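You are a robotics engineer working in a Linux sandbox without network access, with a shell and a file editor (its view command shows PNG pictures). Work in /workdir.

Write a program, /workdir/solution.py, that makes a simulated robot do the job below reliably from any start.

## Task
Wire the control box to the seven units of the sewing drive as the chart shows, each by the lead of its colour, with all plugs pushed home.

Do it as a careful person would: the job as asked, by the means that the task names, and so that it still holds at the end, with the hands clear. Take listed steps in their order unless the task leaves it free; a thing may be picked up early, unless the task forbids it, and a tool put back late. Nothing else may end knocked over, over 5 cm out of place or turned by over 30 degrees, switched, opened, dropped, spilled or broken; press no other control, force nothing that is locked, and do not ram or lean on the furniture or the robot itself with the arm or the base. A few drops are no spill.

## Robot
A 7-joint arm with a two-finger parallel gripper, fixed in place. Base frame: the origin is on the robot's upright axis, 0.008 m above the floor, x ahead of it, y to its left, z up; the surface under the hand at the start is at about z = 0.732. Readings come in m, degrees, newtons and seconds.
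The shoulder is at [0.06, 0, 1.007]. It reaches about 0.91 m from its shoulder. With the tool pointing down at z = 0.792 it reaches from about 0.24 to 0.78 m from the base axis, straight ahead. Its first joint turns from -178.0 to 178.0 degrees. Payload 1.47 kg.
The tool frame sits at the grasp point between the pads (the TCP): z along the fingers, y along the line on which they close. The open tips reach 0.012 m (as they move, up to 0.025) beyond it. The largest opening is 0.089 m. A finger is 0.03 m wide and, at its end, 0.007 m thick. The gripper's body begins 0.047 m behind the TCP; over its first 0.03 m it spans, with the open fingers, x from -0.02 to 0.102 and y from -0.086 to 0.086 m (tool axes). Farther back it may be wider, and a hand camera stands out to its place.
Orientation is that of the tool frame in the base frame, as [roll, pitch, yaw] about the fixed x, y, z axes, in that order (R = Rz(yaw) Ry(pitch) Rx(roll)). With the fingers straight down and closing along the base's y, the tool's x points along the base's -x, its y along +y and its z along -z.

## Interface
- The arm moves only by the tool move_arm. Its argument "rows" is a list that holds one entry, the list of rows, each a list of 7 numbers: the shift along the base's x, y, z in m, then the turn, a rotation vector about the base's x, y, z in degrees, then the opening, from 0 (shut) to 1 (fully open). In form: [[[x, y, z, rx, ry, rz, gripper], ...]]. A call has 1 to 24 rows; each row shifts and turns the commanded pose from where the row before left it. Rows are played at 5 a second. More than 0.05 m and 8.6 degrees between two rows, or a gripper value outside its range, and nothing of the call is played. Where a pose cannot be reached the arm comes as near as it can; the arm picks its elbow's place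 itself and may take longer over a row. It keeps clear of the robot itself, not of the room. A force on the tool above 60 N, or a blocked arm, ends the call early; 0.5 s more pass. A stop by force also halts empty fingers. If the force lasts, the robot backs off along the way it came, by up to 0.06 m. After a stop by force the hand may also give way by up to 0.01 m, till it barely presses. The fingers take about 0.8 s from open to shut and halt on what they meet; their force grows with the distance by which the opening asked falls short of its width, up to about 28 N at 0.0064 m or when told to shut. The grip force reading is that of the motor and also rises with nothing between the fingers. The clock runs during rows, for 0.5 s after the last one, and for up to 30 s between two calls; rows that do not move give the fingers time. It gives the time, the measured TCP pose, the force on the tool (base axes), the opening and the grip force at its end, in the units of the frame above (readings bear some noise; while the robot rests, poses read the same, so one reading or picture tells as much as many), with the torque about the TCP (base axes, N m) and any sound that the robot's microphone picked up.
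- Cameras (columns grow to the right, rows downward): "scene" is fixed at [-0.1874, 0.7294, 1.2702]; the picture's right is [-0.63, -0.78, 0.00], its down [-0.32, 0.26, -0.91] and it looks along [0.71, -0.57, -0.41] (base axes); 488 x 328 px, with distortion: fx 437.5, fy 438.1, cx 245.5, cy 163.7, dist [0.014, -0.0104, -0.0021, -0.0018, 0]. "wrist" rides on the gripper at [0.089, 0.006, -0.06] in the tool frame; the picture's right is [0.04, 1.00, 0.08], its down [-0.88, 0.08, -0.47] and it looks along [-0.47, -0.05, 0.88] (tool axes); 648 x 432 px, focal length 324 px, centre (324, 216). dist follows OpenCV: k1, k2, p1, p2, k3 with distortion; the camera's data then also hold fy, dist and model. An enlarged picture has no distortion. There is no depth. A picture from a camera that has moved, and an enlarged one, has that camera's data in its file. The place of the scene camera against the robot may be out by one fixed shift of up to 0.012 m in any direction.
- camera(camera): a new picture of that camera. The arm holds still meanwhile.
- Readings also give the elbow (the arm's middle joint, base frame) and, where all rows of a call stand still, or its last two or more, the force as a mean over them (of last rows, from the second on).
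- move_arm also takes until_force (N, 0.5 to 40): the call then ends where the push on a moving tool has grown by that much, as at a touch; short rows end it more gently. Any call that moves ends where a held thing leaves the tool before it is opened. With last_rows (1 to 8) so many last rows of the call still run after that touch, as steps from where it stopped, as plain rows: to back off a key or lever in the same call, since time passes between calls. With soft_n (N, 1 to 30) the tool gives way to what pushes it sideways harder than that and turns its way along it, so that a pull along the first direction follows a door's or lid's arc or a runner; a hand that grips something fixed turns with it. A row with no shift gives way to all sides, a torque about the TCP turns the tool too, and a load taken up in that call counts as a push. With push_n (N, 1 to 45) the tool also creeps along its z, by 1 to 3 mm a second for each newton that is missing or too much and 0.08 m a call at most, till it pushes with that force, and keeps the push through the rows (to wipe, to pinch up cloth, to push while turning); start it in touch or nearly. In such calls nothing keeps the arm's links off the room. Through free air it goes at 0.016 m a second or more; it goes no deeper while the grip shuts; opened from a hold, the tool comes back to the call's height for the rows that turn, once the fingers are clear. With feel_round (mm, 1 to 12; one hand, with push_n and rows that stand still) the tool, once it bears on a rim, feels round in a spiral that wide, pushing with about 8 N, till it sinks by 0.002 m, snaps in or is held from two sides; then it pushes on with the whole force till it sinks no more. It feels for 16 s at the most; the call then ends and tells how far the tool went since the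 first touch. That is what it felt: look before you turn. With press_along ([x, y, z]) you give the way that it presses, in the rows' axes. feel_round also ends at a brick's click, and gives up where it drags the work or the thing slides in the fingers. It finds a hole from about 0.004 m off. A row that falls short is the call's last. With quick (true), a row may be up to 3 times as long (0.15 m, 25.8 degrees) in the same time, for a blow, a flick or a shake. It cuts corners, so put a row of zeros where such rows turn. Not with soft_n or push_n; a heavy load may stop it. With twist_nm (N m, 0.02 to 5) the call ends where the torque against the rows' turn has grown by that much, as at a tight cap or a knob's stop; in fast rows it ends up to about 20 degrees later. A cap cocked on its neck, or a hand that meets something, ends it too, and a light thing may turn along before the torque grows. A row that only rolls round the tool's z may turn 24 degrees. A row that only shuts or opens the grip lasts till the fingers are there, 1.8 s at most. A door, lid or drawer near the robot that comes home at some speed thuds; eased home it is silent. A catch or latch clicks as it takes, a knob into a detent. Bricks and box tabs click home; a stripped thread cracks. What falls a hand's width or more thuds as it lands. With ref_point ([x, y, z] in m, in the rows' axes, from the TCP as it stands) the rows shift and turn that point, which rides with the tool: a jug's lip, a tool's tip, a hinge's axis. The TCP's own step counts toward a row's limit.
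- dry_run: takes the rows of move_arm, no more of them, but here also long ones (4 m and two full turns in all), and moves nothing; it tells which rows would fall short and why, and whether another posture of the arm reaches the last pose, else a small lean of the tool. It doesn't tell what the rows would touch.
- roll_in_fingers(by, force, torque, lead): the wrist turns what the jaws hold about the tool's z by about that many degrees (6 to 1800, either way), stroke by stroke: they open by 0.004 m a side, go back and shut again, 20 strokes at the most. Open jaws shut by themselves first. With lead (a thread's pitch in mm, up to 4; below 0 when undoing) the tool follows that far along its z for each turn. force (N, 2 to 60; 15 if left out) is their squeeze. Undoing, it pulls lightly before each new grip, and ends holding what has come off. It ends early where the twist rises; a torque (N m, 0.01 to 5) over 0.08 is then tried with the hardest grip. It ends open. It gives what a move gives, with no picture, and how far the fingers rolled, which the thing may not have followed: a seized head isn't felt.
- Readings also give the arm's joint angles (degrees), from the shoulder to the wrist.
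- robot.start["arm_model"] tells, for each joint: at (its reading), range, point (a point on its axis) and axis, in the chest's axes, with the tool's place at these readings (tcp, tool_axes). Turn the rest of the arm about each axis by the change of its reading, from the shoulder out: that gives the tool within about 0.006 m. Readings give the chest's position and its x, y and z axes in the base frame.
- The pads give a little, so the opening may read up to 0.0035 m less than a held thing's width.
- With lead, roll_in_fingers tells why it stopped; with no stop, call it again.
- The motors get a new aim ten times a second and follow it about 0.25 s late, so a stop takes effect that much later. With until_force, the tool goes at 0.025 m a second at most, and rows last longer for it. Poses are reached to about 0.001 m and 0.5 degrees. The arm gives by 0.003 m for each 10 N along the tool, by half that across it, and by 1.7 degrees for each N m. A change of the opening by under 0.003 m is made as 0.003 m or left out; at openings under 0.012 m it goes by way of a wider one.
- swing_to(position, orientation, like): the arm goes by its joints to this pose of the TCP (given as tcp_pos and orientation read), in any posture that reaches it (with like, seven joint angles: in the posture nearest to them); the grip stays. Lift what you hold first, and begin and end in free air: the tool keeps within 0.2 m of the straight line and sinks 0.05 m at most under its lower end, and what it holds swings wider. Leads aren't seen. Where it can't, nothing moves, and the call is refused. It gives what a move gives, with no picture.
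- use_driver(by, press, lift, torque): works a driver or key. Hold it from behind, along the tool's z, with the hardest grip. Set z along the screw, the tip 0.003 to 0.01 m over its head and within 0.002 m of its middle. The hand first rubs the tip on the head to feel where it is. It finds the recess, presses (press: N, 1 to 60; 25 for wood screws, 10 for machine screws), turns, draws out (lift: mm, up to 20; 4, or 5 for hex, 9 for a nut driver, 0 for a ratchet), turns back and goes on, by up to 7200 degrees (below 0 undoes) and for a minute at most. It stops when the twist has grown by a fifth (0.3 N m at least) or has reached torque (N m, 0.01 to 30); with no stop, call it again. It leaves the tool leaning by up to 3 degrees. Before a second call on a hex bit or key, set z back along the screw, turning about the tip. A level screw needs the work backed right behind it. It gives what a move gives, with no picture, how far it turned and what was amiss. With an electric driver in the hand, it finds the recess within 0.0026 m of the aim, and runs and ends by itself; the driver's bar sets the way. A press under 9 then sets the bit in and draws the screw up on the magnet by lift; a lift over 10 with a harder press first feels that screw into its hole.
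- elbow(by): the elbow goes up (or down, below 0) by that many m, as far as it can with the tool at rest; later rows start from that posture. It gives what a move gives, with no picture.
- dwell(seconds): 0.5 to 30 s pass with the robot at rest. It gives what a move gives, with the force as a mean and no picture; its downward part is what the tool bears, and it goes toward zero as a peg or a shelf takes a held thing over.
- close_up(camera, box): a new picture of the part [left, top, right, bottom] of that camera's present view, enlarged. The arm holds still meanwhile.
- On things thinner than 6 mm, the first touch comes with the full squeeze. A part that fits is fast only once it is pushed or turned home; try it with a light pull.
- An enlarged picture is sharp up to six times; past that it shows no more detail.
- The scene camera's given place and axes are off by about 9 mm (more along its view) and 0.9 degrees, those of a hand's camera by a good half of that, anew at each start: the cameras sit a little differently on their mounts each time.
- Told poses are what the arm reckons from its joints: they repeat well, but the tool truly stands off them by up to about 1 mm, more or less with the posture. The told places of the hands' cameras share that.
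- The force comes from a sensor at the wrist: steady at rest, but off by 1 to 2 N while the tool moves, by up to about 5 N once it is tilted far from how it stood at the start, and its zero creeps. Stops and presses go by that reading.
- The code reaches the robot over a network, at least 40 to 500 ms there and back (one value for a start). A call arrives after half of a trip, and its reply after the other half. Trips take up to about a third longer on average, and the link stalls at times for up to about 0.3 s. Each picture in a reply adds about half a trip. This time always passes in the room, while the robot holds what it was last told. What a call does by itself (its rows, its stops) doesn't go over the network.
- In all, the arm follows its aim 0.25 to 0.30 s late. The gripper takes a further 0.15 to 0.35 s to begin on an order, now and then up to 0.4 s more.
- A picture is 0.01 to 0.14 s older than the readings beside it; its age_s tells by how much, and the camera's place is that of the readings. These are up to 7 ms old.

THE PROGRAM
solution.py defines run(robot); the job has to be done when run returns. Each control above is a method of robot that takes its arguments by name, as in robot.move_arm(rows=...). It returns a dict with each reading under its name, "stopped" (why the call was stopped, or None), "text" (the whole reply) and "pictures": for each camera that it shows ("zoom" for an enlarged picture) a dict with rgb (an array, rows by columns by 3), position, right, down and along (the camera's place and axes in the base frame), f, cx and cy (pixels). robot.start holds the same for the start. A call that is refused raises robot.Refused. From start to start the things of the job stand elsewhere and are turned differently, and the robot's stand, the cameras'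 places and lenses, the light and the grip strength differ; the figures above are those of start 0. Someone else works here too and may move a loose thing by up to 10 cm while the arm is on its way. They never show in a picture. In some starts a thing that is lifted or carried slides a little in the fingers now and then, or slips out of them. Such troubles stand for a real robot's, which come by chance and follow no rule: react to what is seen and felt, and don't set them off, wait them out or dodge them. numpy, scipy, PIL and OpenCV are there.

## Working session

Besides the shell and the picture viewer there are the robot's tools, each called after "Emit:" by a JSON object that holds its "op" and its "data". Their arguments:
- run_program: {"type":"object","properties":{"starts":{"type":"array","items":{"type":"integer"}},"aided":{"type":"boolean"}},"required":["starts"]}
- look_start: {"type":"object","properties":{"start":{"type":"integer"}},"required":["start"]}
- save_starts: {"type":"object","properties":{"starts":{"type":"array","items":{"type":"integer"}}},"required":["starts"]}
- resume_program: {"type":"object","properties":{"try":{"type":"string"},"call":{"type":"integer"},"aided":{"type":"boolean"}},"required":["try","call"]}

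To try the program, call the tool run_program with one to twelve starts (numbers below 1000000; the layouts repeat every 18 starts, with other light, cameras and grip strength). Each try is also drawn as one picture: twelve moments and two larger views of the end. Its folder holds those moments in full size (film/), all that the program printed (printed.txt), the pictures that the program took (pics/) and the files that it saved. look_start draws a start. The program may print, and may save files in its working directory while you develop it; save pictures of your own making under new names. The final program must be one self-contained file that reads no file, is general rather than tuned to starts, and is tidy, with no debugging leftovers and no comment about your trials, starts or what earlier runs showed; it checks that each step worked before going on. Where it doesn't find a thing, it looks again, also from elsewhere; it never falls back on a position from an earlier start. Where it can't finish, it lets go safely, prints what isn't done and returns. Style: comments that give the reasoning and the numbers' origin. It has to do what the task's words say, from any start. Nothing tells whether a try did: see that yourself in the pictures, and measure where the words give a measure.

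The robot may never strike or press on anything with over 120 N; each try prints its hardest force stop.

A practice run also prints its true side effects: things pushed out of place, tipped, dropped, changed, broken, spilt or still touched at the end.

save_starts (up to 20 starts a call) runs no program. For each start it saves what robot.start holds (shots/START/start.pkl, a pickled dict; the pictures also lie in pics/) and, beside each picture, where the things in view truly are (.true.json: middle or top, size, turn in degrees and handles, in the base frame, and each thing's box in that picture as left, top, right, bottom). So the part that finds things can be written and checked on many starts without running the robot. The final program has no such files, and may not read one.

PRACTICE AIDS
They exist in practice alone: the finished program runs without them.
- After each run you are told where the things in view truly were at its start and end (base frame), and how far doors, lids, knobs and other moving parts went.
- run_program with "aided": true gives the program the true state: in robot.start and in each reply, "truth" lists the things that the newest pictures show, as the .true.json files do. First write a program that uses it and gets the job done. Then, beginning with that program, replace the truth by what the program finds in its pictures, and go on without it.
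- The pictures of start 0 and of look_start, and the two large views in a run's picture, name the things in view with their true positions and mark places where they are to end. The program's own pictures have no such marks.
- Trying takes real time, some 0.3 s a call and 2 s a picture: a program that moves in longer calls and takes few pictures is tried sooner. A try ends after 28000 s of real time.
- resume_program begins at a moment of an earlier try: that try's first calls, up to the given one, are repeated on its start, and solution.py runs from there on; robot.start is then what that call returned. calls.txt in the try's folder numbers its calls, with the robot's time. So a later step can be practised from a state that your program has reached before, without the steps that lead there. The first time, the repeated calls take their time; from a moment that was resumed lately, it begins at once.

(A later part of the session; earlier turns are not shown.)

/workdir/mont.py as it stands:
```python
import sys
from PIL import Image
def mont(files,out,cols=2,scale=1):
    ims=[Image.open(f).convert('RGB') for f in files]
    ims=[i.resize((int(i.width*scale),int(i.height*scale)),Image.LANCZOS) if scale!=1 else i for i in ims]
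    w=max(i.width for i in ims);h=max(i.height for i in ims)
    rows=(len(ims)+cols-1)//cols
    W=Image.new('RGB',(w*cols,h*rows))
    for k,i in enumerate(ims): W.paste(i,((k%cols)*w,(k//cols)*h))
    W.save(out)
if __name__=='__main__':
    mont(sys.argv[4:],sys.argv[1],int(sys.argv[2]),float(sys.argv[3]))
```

```bash
cd /workdir && ./lg 049_start91 170 | sed -n '1,200p' | grep -v "^close.*\[\]" | tail -60; grep "^stock" runs/049_start91/log.txt | cut -c1-400 | sed -E "s/.*('yellow': [^]]*\]).*/\1/" | uniq -c | head -40
```

```text
plug in the unit for port 7 purple [0.0201, 0.0, 0.0241] 7 0.0
RESULT the unit for port 7 purple True
===== 1085.7 port 7 purple
close purple [([-0.0161, 0.2248, 0.006], 85, 1.0, 0)]
plan 7 False (7, 0, 10) 0
take 7 0 0.0 height 0.0006 width 0.014 wanted 0.0139
plug in port 7 purple [0.0206, 0.0, 0.0242] 7 0.0
RESULT port 7 purple True
===== 1153.7 the unit for port 5 white
close white [([-0.3086, 0.24, 0.006], -84, 1.01, 0)]
plan 7 False (7, 0, 0) 0
take 7 0 0.0 height 0.0005 width 0.0112 wanted 0.0111
plug in the unit for port 5 white [0.0212, -0.0, 0.0242] 7 -0.0
RESULT the unit for port 5 white True
===== 1227.4 port 5 white
close white [([0.0542, 0.2782, 0.006], 105, 0.88, 0)]
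plan 7 False (7, 0, 40) 0
take 7 0 0.0 height 0.0005 width 0.0112 wanted 0.0111
plug in port 5 white [0.0207, 0.0, 0.0242] 7 0.0
RESULT port 5 white True
===== 1296.1 port 3 yellow
close yellow [([-0.1914, 0.1848, 0.006], -113, 0.95, 0)]
plan 7 False (7, 0, 79) 0
take 7 0 0.0 height 0.0015 width 0.0112 wanted 0.0111
plug in port 3 yellow [0.0207, 0.0, 0.0266] 7 0.0
RESULT port 3 yellow True
===== 1372.7 the unit for port 3 yellow
by cord [0.1281, 0.2948, 0.0022] [0.0292, -0.0745, 0.0] [0.1451, 0.2652, 0.003] 49.2923 0.0239 0.0012
take 0 0 0.0 height 0.0006 width 0.0028 wanted 0.0075
by cord [0.1055, 0.2904, 0.0022] [0.0475, -0.0644, 0.0] [0.1302, 0.2662, 0.003] 44.42 0.0245 0.0012
take 0 0 0.0 height 0.0005 width 0.0028 wanted 0.0075
by cord [0.1076, 0.2794, 0.0022] [0.0475, -0.0644, 0.0] [0.1296, 0.2647, 0.003] 34.2204 0.0251 0.0018
take 0 0 0.0 height 0.0006 width 0.0028 wanted 0.0075
by cord [0.1058, 0.2787, 0.0022] [0.0475, -0.0644, 0.0] [0.1269, 0.2635, 0.003] 24.9677 0.0257 0.0018
take 0 0 0.0 height 0.0006 width 0.0024 wanted 0.0075
by cord [0.1055, 0.2781, 0.0022] [0.0475, -0.0644, 0.0] [0.1267, 0.2631, 0.003] 27.5974 0.0255 0.0018
take 0 0 0.0 height 0.0004 width 0.0024 wanted 0.0075
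by cord [0.1058, 0.2781, 0.0022] [0.0475, -0.0644, 0.0] [0.127, 0.2631, 0.003] 25.3218 0.0257 0.0018
take 0 0 0.0 height 0.0005 width 0.0028 wanted 0.0075
===== 1730.4 the unit for port 3 yellow
by cord [0.1071, 0.2784, 0.0022] [0.0475, -0.0644, 0.0] [0.128, 0.2628, 0.003] 25.5869 0.0256 0.0018
take 0 0 0.0 height 0.0006 width 0.0028 wanted 0.0075
by cord [0.1058, 0.2782, 0.0022] [0.0475, -0.0644, 0.0] [0.1269, 0.2631, 0.003] 26.0582 0.0256 0.0018
take 0 0 0.0 height 0.0005 width 0.0028 wanted 0.0075
by cord [0.106, 0.2781, 0.0022] [0.0475, -0.0644, 0.0] [0.1271, 0.2631, 0.003] 25.8505 0.0255 0.0018
take 0 0 0.0 height 0.0004 width 0.0028 wanted 0.0075
by cord [0.1043, 0.2779, 0.0022] [0.0475, -0.0644, 0.0] [0.1252, 0.2622, 0.003] 21.2856 0.0256 0.0018
take 0 0 0.0 height 0.0005 width 0.0028 wanted 0.0075
by cord [0.1031, 0.278, 0.0022] [0.0475, -0.0644, 0.0] [0.124, 0.2627, 0.003] 24.577 0.0257 0.0018
take 0 0 0.0 height 0.0006 width 0.0028 wanted 0.0075
by cord [0.1051, 0.2789, 0.0022] [0.0475, -0.0644, 0.0] [0.1263, 0.2636, 0.003] 24.9839 0.0255 0.0018
take 0 0 0.0 height 0.0006 width 0.0028 wanted 0.0075
===== 2093.1 the unit for port 3 yellow
by cord [0.1031, 0.2782, 0.0022] [0.0475, -0.0644, 0.0] [0.1239, 0.2629, 0.003] 24.6481 0.0258 0.0018
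take 0 0 0.0 height 0.0005 width 0.0028 wanted 0.0075
===== 2178.8 the unit for port 3 yellow
by cord [0.1011, 0.278, 0.0022] [0.0475, -0.0644, 0.0] [0.122, 0.2627, 0.003] 24.5034 0.0254 0.0018
take 0 0 0.0 height 0.0006 width 0.0028 wanted 0.0075
by cord [0.1028, 0.2785, 0.0022] [0.0475, -0.0644, 0.0] [0.1238, 0.2629, 0.003] 25.6134 0.0256 0.0018
take 0 0 0.0 height 0.0006 width 0.0028 wanted 0.0075
      1 stock {}
      1 'yellow': [(-0.2, 0.272, -103, 0.93), (0.291, 0.304, 134, 0.68)]
      1 'yellow': [(-0.2, 0.271, -102, 0.91), (0.291, 0.304, 135, 0.75)]
      1 'yellow': [(-0.199, 0.271, -102, 0.92), (0.291, 0.305, 135, 0.7)]
      1 'yellow': [(-0.199, 0.271, -103, 0.93), (0.291, 0.304, 135, 0.72)]
      1 'yellow': [(-0.2, 0.272, -103, 0.93), (0.29, 0.304, 135, 0.88)]
      1 'yellow': [(-0.199, 0.271, -102, 0.93), (0.291, 0.304, 134, 0.71)]
      1 'yellow': [(-0.199, 0.271, -103, 0.92), (0.291, 0.304, 134, 0.74)]
      1 'yellow': [(-0.199, 0.271, -103, 0.91), (0.29, 0.304, 135, 0.89)]
      1 'yellow': [(-0.199, 0.271, -103, 0.91), (0.291, 0.304, 135, 0.76)]
      1 'yellow': [(-0.199, 0.271, -103, 0.92), (0.291, 0.304, 135, 0.75)]
      1 'yellow': [(-0.199, 0.271, -103, 0.91), (0.29, 0.304, 134, 0.89)]
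      1 'yellow': [(-0.198, 0.271, -102, 0.93), (0.291, 0.304, 135, 0.72)]
      1 'yellow': [(-0.198, 0.271, -103, 0.93), (0.291, 0.304, 134, 0.73)]
      1 'yellow': [(-0.199, 0.271, -103, 0.93), (0.291, 0.304, 135, 0.72)]
      1 'yellow': [(-0.199, 0.271, -103, 0.93), (0.29, 0.304, 134, 0.89)]
      1 'yellow': [(-0.199, 0.271, -102, 0.91), (0.291, 0.304, 135, 0.69)]
      1 'yellow': [(-0.198, 0.273, -102, 0.92), (0.29, 0.305, 135, 0.89)]
      1 'yellow': [(0.286, 0.304, 131, 0.88), (-0.192, 0.185, -112, 0.84)]
      1 'yellow': [(0.156, 0.332, 139, 0.0)]
      1 'yellow': [(0.126, 0.332, 155, 0.0)]
      1 'yellow': [(0.126, 0.332, 160, 0.0)]
      1 'yellow': [(0.12, 0.332, 165, 0.0)]
      1 'yellow': [(0.12, 0.332, 166, 0.0)]
      1 'yellow': [(0.12, 0.332, 167, 0.0)]
      2 'yellow': [(0.12, 0.332, 168, 0.0)]
      2 'yellow': [(0.12, 0.332, 166, 0.0)]
      1 'yellow': [(0.116, 0.332, 171, 0.0)]
      1 'yellow': [(0.116, 0.332, 167, 0.0)]
      1 'yellow': [(0.12, 0.332, 165, 0.0)]
      1 'yellow': [(0.116, 0.332, 166, 0.0)]
      1 'yellow': [(0.116, 0.332, 167, 0.0)]
      1 'yellow': [(0.017, 0.119, -32, 0.56)]
      1 'yellow': [(0.114, 0.332, 167, 0.0)]
      1 'yellow': [(0.116, 0.332, 168, 0.0)]
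      1 'yellow': [(0.116, 0.332, 170, 0.0)]
      1 'yellow': [(0.114, 0.332, 172, 0.0)]
      1 'yellow': [(0.116, 0.332, 165, 0.0)]
      1 'yellow': [(0.132, 0.332, 163, 0.0)]
      1 'yellow': [(0.136, 0.332, 165, 0.0)]
```

```bash
cd /workdir && cat ov.py pic.py; ls runs/049_start91 | head -80
```

```text
exec(open('dev.py').read())
r=sys.argv[1];ims=[]
for t in sys.argv[2:]:
    f=min(glob.glob(f'runs/{r}/stock*.pkl'),key=lambda f:abs(int(f[-10:-4])-float(t)))
    views,bench,pal,S=undump(f)
    L,O=np.meshgrid(np.arange(.6,-.6,-.0016),np.arange(-.04,.42,.0016))
    P=bench.at(L,O,0*L+.003);im=np.zeros(L.shape+(3,),np.uint8);best=np.full(L.shape,9.)
    for v in views:
        s=v.sample(P);d=np.linalg.norm((P-v.place)[...,:2],axis=-1)+2*(s.max(-1)<60)+9*~v.shows(P,1)
        im[d<best]=s[d<best];best=np.minimum(best,d)
    cv2.putText(im,f[-10:-4],(5,15),0,.5,(255,255,255));ims.append(im)
grid(ims,2)
#!/usr/bin/env python3
"""pic.py RUN t0-t1[,t0-t1...] [cols scale]: montage of the program's pictures between robot times; z suffix = zooms only"""
import sys,glob,os
from mont import mont
run=glob.glob('/workdir/runs/'+sys.argv[1])[0]
calls=[l.split() for l in open(run+'/calls.txt')]
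cs=[c for c in calls if len(c)>3 and c[3] in('camera','close_up')]
fs=sorted(glob.glob(run+'/pics/*.png'),key=lambda f:int(os.path.basename(f).split('_')[0]))
fs=[f for f in fs if not os.path.basename(f).startswith('000_')]
cs=cs[-len(fs):];fs=fs[-len(cs):];sel=[]
for r in sys.argv[2].split(','):
    z=r.endswith('z');t0,t1=map(float,r.rstrip('z').split('-'))
    sel+=[(c,f) for c,f in zip(cs,fs) if t0<=float(c[1])<=t1 and (not z or 'zoom' in f)]
print([(c[0],c[1]) for c,f in sel])
mont([f for c,f in sel],'/workdir/v/m.png',int(sys.argv[3]) if len(sys.argv)>3 else 3,float(sys.argv[4]) if len(sys.argv)>4 else .62)
calls.txt
film
film.png
hand000091.pkl
hand000134.pkl
hand000276.pkl
hand000346.pkl
hand000415.pkl
hand000541.pkl
hand000610.pkl
hand000758.pkl
hand000892.pkl
hand000964.pkl
hand001041.pkl
hand001110.pkl
hand001184.pkl
hand001253.pkl
hand001327.pkl
log.txt
pics
printed.txt
solution.py
stock000064.pkl
stock000186.pkl
stock000320.pkl
stock000391.pkl
stock000465.pkl
stock000587.pkl
stock000651.pkl
stock000802.pkl
stock001017.pkl
stock001086.pkl
stock001154.pkl
stock001227.pkl
stock001296.pkl
stock001373.pkl
stock001730.pkl
stock002093.pkl
stock002179.pkl
stock002541.pkl
stock002900.pkl
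survey.pkl
```

```bash
cd /workdir && python3 ov.py 049_start91 1227 1296 1373 1730 && cp v/m.png v/m1.png; grep "^=====" runs/049_start150/log.txt; python3 pic.py 049_start91 1365-1440 3 .62; cp v/m.png v/m2.png
```

```text
===== 73.9 the unit for port 2 green
===== 151.2 port 2 green
===== 258.4 port 2 green
===== 320.0 the unit for port 1 blue
===== 388.8 port 1 blue
===== 503.3 the unit for port 6 orange
===== 572.7 port 6 orange
===== 781.1 the unit for port 4 red
===== 849.8 port 4 red
===== 921.8 the unit for port 5 white
===== 1012.6 port 5 white
===== 1084.0 port 3 yellow
===== 1278.0 the unit for port 3 yellow
===== 1441.5 port 7 purple
===== 1722.7 the unit for port 7 purple
===== 2118.9 the unit for port 7 purple
===== 2540.7 the unit for port 7 purple
[('876', '1367.5'), ('878', '1370.1'), ('880', '1372.8'), ('883', '1380.5'), ('884', '1381.0'), ('899', '1414.7'), ('901', '1417.3'), ('903', '1420.0'), ('908', '1433.3'), ('909', '1433.8'), ('911', '1436.3'), ('912', '1436.9')]
```

View /workdir/v/m1.png

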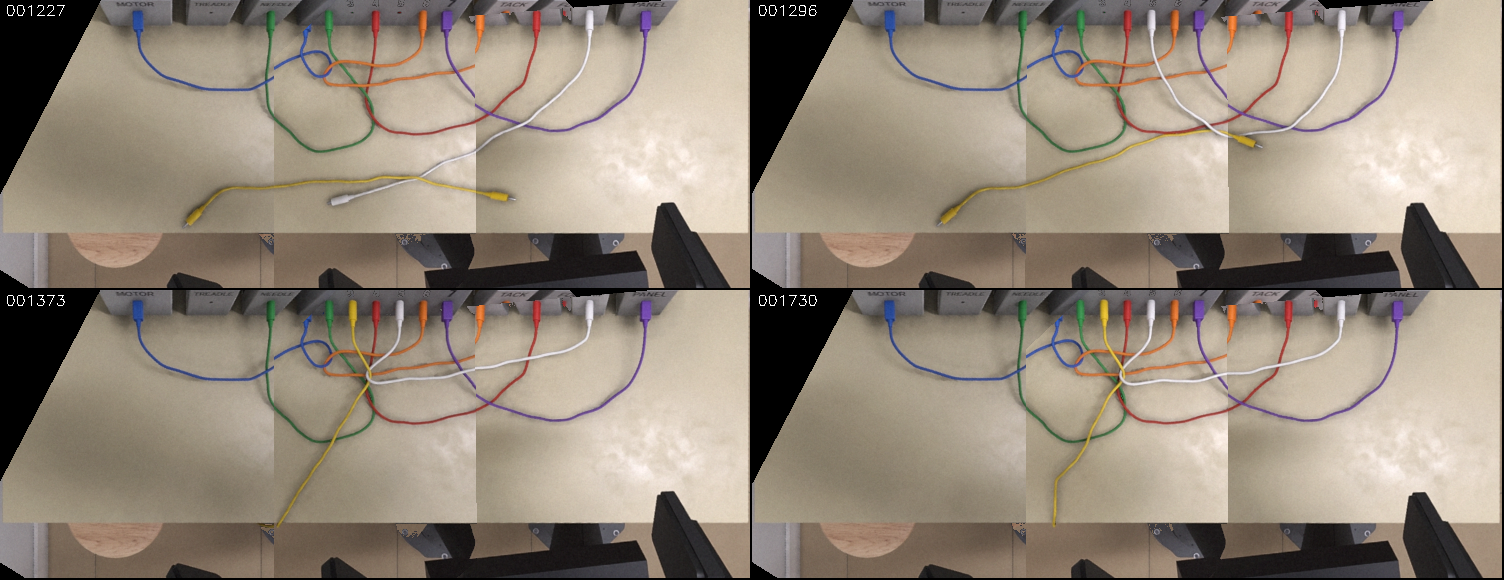

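```bash
cd /workdir && python3 ov.py 049_start150 1084 1278 1441 1722 2118 2540 && cp v/m.png v/m1.png; ./lg 049_start150 170 | sed -n '/^===== 1441/,$p' | grep -v "^close.*\[\]" | head -50; grep "^stock" runs/049_start150/log.txt | cut -c1-600 | sed -E "s/.*('purple': [^]]*\]).*/\1/" | uniq -c | head -40
```

```text
===== 1441.5 port 7 purple
close purple [([0.0034, 0.1225, 0.006], 150, 0.87, 0)]
by cord [-0.0663, 0.0672, 0.0022] [0.178, 0.1293, 0.0] [0.032, 0.1774, 0.006] -60.0 0.022 0.0162
take 0 -12 0.0 height 0.0003 width 0.0022 wanted 0.0075
close purple [([0.1837, 0.1277, 0.006], -23, 0.93, 20)]
plan 7 False (7, 0, 181) 0
spread 0.0061
spread 0.0046
take 7 0 0.0 height 0.0045 width 0 wanted 0.0138
close purple [([0.1818, 0.127, 0.006], -25, 0.97, 20)]
by cord [0.2019, 0.1782, 0.0022] [0.0809, 0.0588, 0.0] [0.2401, 0.202, 0.006] -50.6472 0.025 0.0042
take 0 0 0.0 height 0.001 width 0.0033 wanted 0.0075
close purple [([0.2382, 0.2042, 0.006], -67, 0.98, 20)]
plan 7 False (7, 0, 0) 0
take 7 0 0.0 height 0.0007 width 0.0178 wanted 0.0138
take 7 24.0 0.0 height -0.0003 width 0.0155 wanted 0.0138
plug in port 7 purple [0.0208, 0.0, 0.0275] 7 0.0
REAR PUSH
regrip 0.0078 [0.25, 0.48, 0.46]
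RESULT port 7 purple True
===== 1722.7 the unit for port 7 purple
by cord [-0.1257, 0.2878, 0.0022] [-0.0995, -0.0105, 0.0] [-0.1814, 0.2858, 0.003] 5.0915 0.025 0.0012
take 0 0 0.0 height 0.0006 width 0.003 wanted 0.0075
HELD FAST 0.003
by cord [-0.1059, 0.0803, 0.0022] [-0.1975, 0.0313, 0.0] [-0.1747, 0.1105, 0.003] 7.6811 0.0145 0.0066
take 0 0 0.0 height 0.0007 width 0.0022 wanted 0.0075
HELD FAST 0.0022
by cord [-0.1166, 0.1597, 0.0022] [-0.0125, 0.1193, 0.0] [-0.1492, 0.2562, 0.003] 60.0 0.024 0.0288
spread 0.0044
spread 0.0041
take 0 0 0.0 height 0.0042 width 0.0022 wanted 0.0075
HELD FAST 0.0022
by cord [-0.1198, 0.2027, 0.0022] [0.0485, 0.0353, 0.0] [-0.1118, 0.224, 0.003] 60.0 0.0266 0.0208
spread 0.0044
spread 0.0043
take 0 0 0.0 height 0.0005 width 0.0022 wanted 0.0075
HELD FAST 0.0019
by cord [-0.1149, 0.2043, 0.0022] [0.056, 0.0215, 0.0] [-0.1023, 0.2189, 0.003] 60.0 0.027 0.052
take 0 0 0.0 height 0.0005 width 0.003 wanted 0.0075
HELD FAST 0.003
by cord [-0.1217, 0.2369, 0.0022] [0.0485, 0.0353, 0.0] [-0.1138, 0.259, 0.003] 60.0 0.027 0.0012
take 0 0 0.0 height 0.0005 width 0.0022 wanted 0.0075
HELD FAST 0.0022
===== 2118.9 the unit for port 7 purple
by cord [-0.1167, 0.2322, 0.0022] [0.0398, 0.0042, 0.0] [-0.1198, 0.2457, 0.003] 51.658 0.0278 0.0516
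take 0 0 0.0 height 0.0005 width 0.003 wanted 0.0075
HELD FAST 0.003
by cord [-0.0892, 0.197, 0.0022] [0.0995, 0.0105, 0.0] [-0.1084, 0.2606, 0.003] 60.0 0.025 0.0072
spread 0.0052
spread 0.0045
      1 stock {}
      1 'purple': [(0.109, 0.254, 113, 0.98), (-0.396, 0.208, -92, 0.91)]
      1 'purple': [(0.108, 0.254, 113, 0.96), (-0.396, 0.208, -92, 0.91)]
      2 'purple': [(0.108, 0.254, 113, 0.98), (-0.396, 0.208, -92, 0.92)]
      1 'purple': [(0.109, 0.254, 112, 0.98), (-0.396, 0.208, -91, 0.92)]
      1 'purple': [(0.109, 0.254, 112, 0.97), (-0.396, 0.208, -92, 0.91)]
      1 'purple': [(0.108, 0.254, 112, 0.98), (-0.396, 0.208, -92, 0.91)]
      1 'purple': [(0.108, 0.254, 113, 0.98), (-0.396, 0.208, -93, 0.9)]
      1 'purple': [(0.109, 0.254, 112, 0.97), (-0.396, 0.208, -92, 0.91)]
      1 'purple': [(0.109, 0.254, 112, 0.98), (-0.396, 0.208, -92, 0.91)]
      1 'purple': [(0.109, 0.254, 112, 0.98), (-0.396, 0.208, -92, 0.9)]
      1 'purple': [(0.109, 0.254, 112, 0.97), (-0.396, 0.208, -92, 0.92)]
      1 'purple': [(0.109, 0.254, 112, 0.98), (-0.396, 0.208, -92, 0.91)]
      1 'purple': [(0.109, 0.254, 112, 0.97), (-0.396, 0.208, -92, 0.9)]
      1 'purple': [(0.109, 0.254, 112, 0.98), (-0.396, 0.208, -92, 0.92)]
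      1 'purple': [(0.108, 0.247, 114, 0.98), (-0.396, 0.208, -93, 0.9)]
      1 'purple': [(-0.07, 0.123, 121, 0.95), (-0.512, 0.243, -103, 0.91)]
      1 'purple': [(-0.07, 0.132, 100, 0.99), (-0.529, 0.259, -110, 0.91)]
      1 'purple': [(-0.042, 0.129, 129, 0.97), (-0.495, 0.243, -115, 0.92)]
      1 'purple': [(-0.042, 0.129, 131, 0.98), (-0.495, 0.243, -115, 0.91)]
      1 'purple': [(-0.041, 0.128, 134, 0.97), (-0.492, 0.241, -115, 0.9)]
      1 'purple': [(0.004, 0.122, 147, 0.97), (-0.451, 0.222, -111, 0.89)]
      1 'purple': [(0.185, 0.123, -24, 0.98), (-0.222, 0.24, -85, 0.96)]
      1 'purple': [(0.184, 0.124, -26, 0.98), (-0.222, 0.241, -85, 0.96)]
      1 'purple': [(0.237, 0.203, -67, 0.97), (-0.092, 0.252, -81, 0.89)]
      1 'purple': [(-0.124, 0.332, 165, 0.0)]
      1 'purple': [(-0.14, 0.206, -176, 0.0)]
      1 'purple': [(-0.142, 0.216, -175, 0.0)]
      1 'purple': [(-0.142, 0.236, -173, 0.0)]
      1 'purple': [(-0.14, 0.236, -168, 0.0)]
      1 'purple': [(-0.144, 0.272, -169, 0.0)]
      1 'purple': [(-0.144, 0.272, -164, 0.0)]
      1 'purple': [(-0.142, 0.266, -165, 0.0)]
      1 'purple': [(-0.118, 0.332, 162, 0.0)]
      1 'purple': [(-0.118, 0.332, 158, 0.0)]
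      1 'purple': [(-0.144, 0.236, -159, 0.0)]
      1 'purple': [(-0.142, 0.244, -152, 0.0)]
      1 'purple': [(-0.144, 0.262, -157, 0.0)]
      1 'purple': [(-0.142, 0.27, -158, 0.0)]
      1 'purple': [(-0.144, 0.272, -155, 0.0)]
```

View /workdir/v/m1.png

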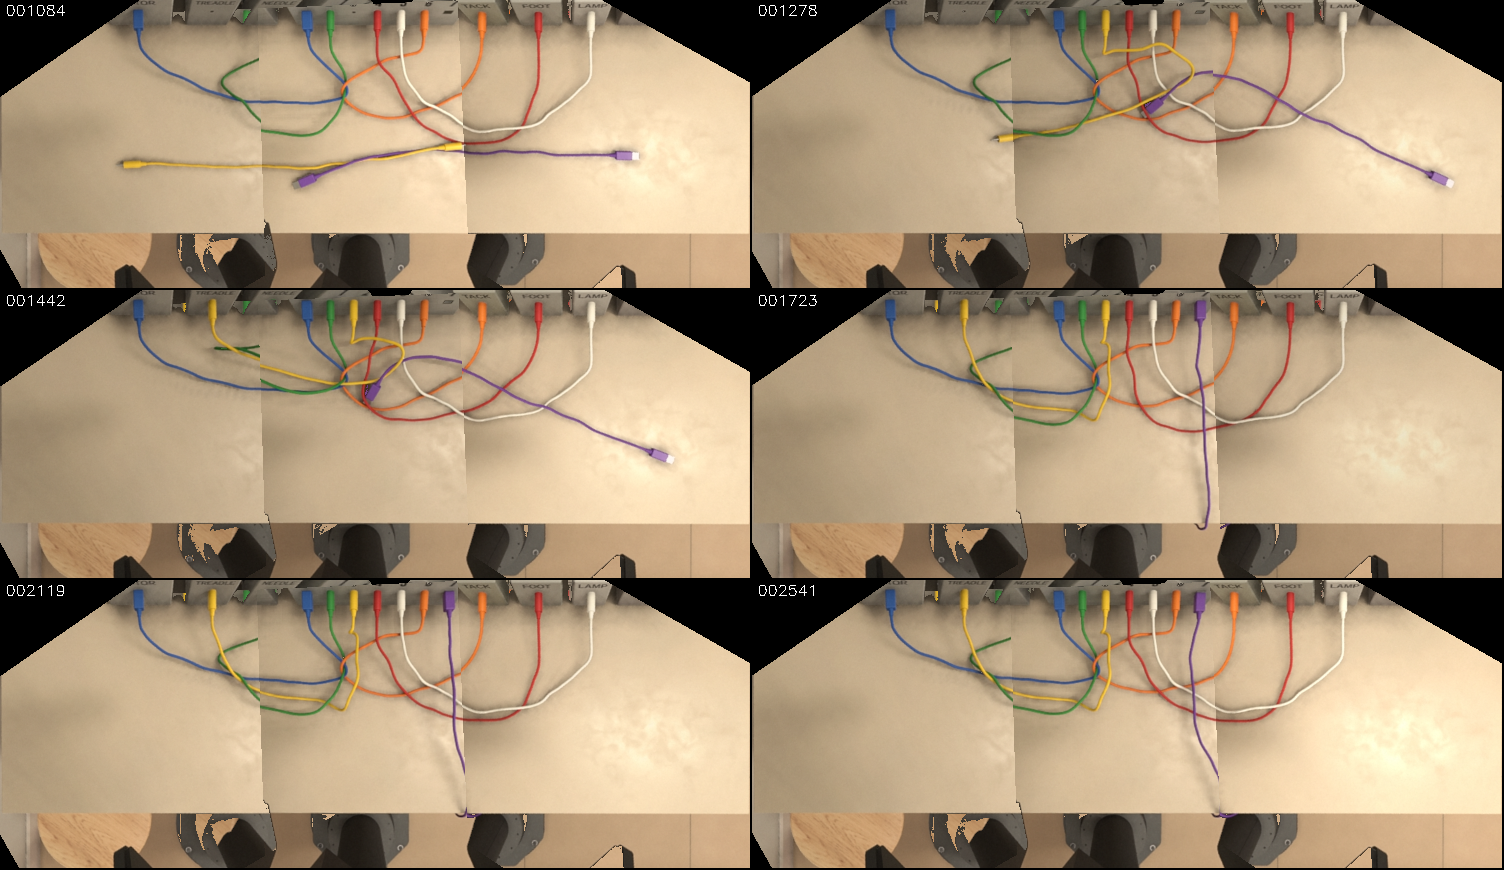

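```bash
cd /workdir && ls runs/049_start150/film; python3 pic.py 049_start150 1715-1790 3 .75; cp v/m.png v/m2.png; grep -n -A22 "^by cord \[-0.1257" runs/049_start150/log.txt | cut -c1-220; grep -n -A16 "^take 7 24.0" runs/049_start150/log.txt | cut -c1-220
```

```text
00_0s.png
01_79s.png
02_162s.png
03_258s.png
04_495s.png
05_774s.png
06_1061s.png
07_1448s.png
08_1974s.png
09_2310s.png
10_2696s.png
11_2994s.png
[('1048', '1717.6'), ('1052', '1722.9'), ('1054', '1728.3'), ('1059', '1738.3'), ('1060', '1738.8'), ('1076', '1780.5'), ('1078', '1783.2'), ('1080', '1785.9')]
1581:by cord [-0.1257, 0.2878, 0.0022] [-0.0995, -0.0105, 0.0] [-0.1814, 0.2858, 0.003] 5.0915 0.025 0.0012
1582-    mv 1740.7 [0.4075, 0.1379, 0.841] [179.9, -0.2, -136.5] F [1.7, 0.2, -1.6] M [-0.06, 0.25, 0.01] w 0.0144 [13, -6, 9, 147, 2, 40, 157]   
1583-    mv 1741.7 [0.4075, 0.1377, 0.8108] [180.0, 0.0, -136.5] F [1.2, 0.5, -1.7] M [-0.09, 0.18, 0.02] w 0.0144 [12, -2, 9, 148, 0, 33, 158]   
1584-    mv 1744.6 [0.4076, 0.1381, 0.7664] [180.0, 0.1, -136.5] F [1.1, 0.9, -1.0] M [-0.15, 0.15, 0.01] w 0.0144 [12, 6, 9, 149, -2, 24, 160] {'until_force': 3} stopped in row 3: the force on the tool changed by 
1585-    mv 1745.7 [0.4075, 0.138, 0.7664] [180.0, 0.1, -136.5] F [1.1, 0.9, -1.4] M [-0.15, 0.14, 0.01] w 0.0144 [12, 6, 9, 149, -2, 24, 160]   
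1586-    mv 1747.4 [0.4075, 0.138, 0.7664] [180.0, 0.1, -136.5] F [1.1, 0.6, -1.9] M [-0.13, 0.19, 0.02] w 0.003 [12, 6, 9, 149, -2, 24, 160]   
1587-take 0 0 0.0 height 0.0006 width 0.003 wanted 0.0075
1588-    mv 1750.3 [0.4078, 0.138, 0.8162] [180.0, 0.1, -136.5] F [1.4, 1.0, -1.8] M [-0.11, 0.17, 0.01] w 0.003 [12, -2, 9, 148, 1, 34, 158] {'until_force': 8}  
1589-    mv 1754.0 [0.4562, 0.0954, 0.8181] [-179.9, 0.6, -132.7] F [3.0, 3.7, -2.7] M [-0.1, 0.19, 0.02] w 0.003 [8, 3, 5, 142, 0, 35, 146] {'until_force': 8} stopped in row 3: the force on the tool changed by 
1590-HELD FAST 0.003
1591-    mv 1756.1 [0.4308, 0.1153, 0.818] [-179.9, 0.6, -134.6] F [1.4, 1.3, -1.9] M [-0.16, 0.16, 0.02] w 0.003 [10, 0, 7, 146, 0, 34, 151] {'until_force': 12}  
1592-    mv 1759.0 [0.4305, 0.1154, 0.7681] [-179.9, 0.6, -134.5] F [1.1, 0.6, -1.3] M [-0.12, 0.16, 0.01] w 0.003 [10, 8, 6, 147, -2, 25, 153] {'until_force': 3}  
1593-    mv 1760.7 [0.4305, 0.1154, 0.7682] [-179.9, 0.6, -134.5] F [0.8, 0.8, -1.6] M [-0.15, 0.13, 0.02] w 0.0189 [10, 8, 6, 147, -2, 25, 153]   
1594-    mv 1762.8 [0.4309, 0.1152, 0.7982] [-179.9, 0.6, -134.5] F [0.9, 0.6, -1.4] M [-0.11, 0.13, 0.01] w 0.0189 [10, 3, 7, 146, 0, 30, 152] {'until_force': 5}  
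1595-    mv 1772.5 [0.4305, 0.1159, 1.0209] [-179.8, 0.6, -134.6] F [1.3, 0.3, -1.8] M [-0.07, 0.21, 0.01] w 0.0189 [10, -18, 7, 126, 2, 71, 150] {'until_force': 5}  
1596-    mv 1773.6 [0.4306, 0.116, 1.0207] [-180.0, 0.1, -134.6] F [1.1, 0.5, -1.5] M [-0.1, 0.17, 0.01] w 0.0189 [10, -18, 7, 126, 2, 72, 150]   
1597-    mv 1778.9 [0.5563, 0.0713, 1.018] [179.9, -22.1, -4.8] F [1.1, 0.7, -1.3] M [-0.14, 0.08, -0.03] w 0.0888 [15, -10, -5, 127, -10, 42, 21]   
1598-    mv 1780.2 [0.5681, 0.0674, 1.0174] [180.0, -24.0, 6.6] F [1.2, 0.6, -1.8] M [-0.08, 0.06, -0.01] w 0.0888 [16, -10, -8, 127, -3, 38, 3]   
1599-truth []
1600-    mv 1783.0 [0.3652, 0.2871, 1.0184] [-179.9, -24.4, 38.1] F [1.6, 0.6, -1.5] M [-0.05, 0.15, 0.05] w 0.0888 [37, -29, 7, 144, 2, 40, 4]   
1601-truth []
1602-    mv 1785.8 [0.1826, 0.5144, 1.0182] [180.0, -24.0, 70.5] F [1.5, 0.7, -1.7] M [-0.01, 0.17, 0.09] w 0.0888 [50, -7, 26, 124, 1, 38, 6]   
1603-truth []
1479:take 7 24.0 0.0 height -0.0003 width 0.0155 wanted 0.0138
1480-    mv 1622.9 [0.218, 0.447, 0.8259] [-156.0, -6.1, -30.7] F [0.6, 0.4, -1.9] M [0.01, 0.0, 0.02] w 0.0155 [56, 7, 12, 142, -52, 13, 147] {'until_force': 8}  
1481-plug in port 7 purple [0.0208, 0.0, 0.0275] 7 0.0
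1482-    mv 1638.7 [0.5539, 0.2886, 0.8343] [-179.9, -6.5, 39.0] F [0.8, 0.7, -1.8] M [-0.1, 0.1, 0.01] w 0.0152 [10, 26, 21, 109, -12, 40, -1] {'until_force': 8}  
1483-held purple [-1.52, -0.71, -0.5] 1.5 0.5369 -13.5
1484-    mv 1644.6 [0.5811, 0.318, 0.8224] [166.3, -8.2, 41.1] F [0.8, 0.7, -1.6] M [-0.14, 0.06, -0.03] w 0.0152 [24, 31, 12, 102, -30, 41, 15]   
1485-    mv 1645.7 [0.5801, 0.3169, 0.8063] [166.2, -8.5, 41.0] F [0.8, 0.3, -2.1] M [-0.1, 0.05, 0.0] w 0.0152 [24, 33, 11, 103, -31, 38, 17]   
1486-    mv 1646.8 [0.5809, 0.318, 0.8067] [166.2, -8.5, 41.0] F [0.7, 0.4, -1.9] M [-0.12, 0.06, -0.03] w 0.0152 [24, 33, 11, 103, -31, 38, 17]   
1487-    mv 1647.9 [0.5822, 0.3186, 0.8067] [166.2, -8.5, 41.0] F [0.6, 0.5, -1.7] M [-0.14, 0.06, -0.02] w 0.0152 [24, 33, 11, 102, -31, 39, 17]   
1488-    mv 1649.0 [0.5836, 0.3198, 0.8063] [166.2, -8.5, 40.9] F [0.9, -0.4, -1.9] M [-0.14, 0.08, -0.04] w 0.0152 [25, 33, 11, 102, -31, 39, 17]   
1489-    mv 1650.1 [0.5837, 0.3198, 0.8064] [166.3, -8.3, 41.0] F [-1.2, -1.0, -2.9] M [-0.17, 0.12, -0.04] w 0.0152 [24, 34, 11, 102, -31, 39, 16]   
1490-    mv 1651.2 [0.5848, 0.3207, 0.8058] [166.2, -8.3, 40.9] F [-1.5, -2.0, -2.7] M [-0.16, 0.05, -0.04] w 0.0152 [25, 34, 11, 101, -31, 39, 16]   
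1491-    mv 1652.2 [0.5853, 0.321, 0.8059] [166.2, -8.2, 40.9] F [-1.9, -2.9, -2.3] M [-0.16, 0.19, -0.05] w 0.0152 [25, 34, 11, 101, -31, 40, 16]   
1492-    mv 1653.3 [0.5858, 0.3214, 0.8059] [166.1, -8.3, 40.8] F [-1.8, -4.0, -1.4] M [-0.13, 0.13, -0.07] w 0.0152 [25, 34, 11, 101, -31, 40, 17]   
1493-    mv 1654.4 [0.5859, 0.3215, 0.806] [166.2, -8.1, 40.8] F [-2.6, -4.2, -1.6] M [-0.19, 0.15, -0.09] w 0.0152 [25, 34, 11, 101, -31, 40, 16]   
1494-profile 15.0:0(0,0) 13.1:0(-1,0) 13.0:2(0,-1) 11.6:3(-0,-1) 11.0:4(-1,-0) 10.4:5(-2,0) 10.3:5(-1,0) [-0.3, 10.3, -0.9]
1495-    mv 1655.5 [0.5869, 0.3223, 0.8057] [166.2, -8.2, 40.8] F [-2.1, -3.7, -2.1] M [-0.17, 0.12, -0.07] w 0.0152 [25, 34, 11, 100, -30, 40, 16]   
```

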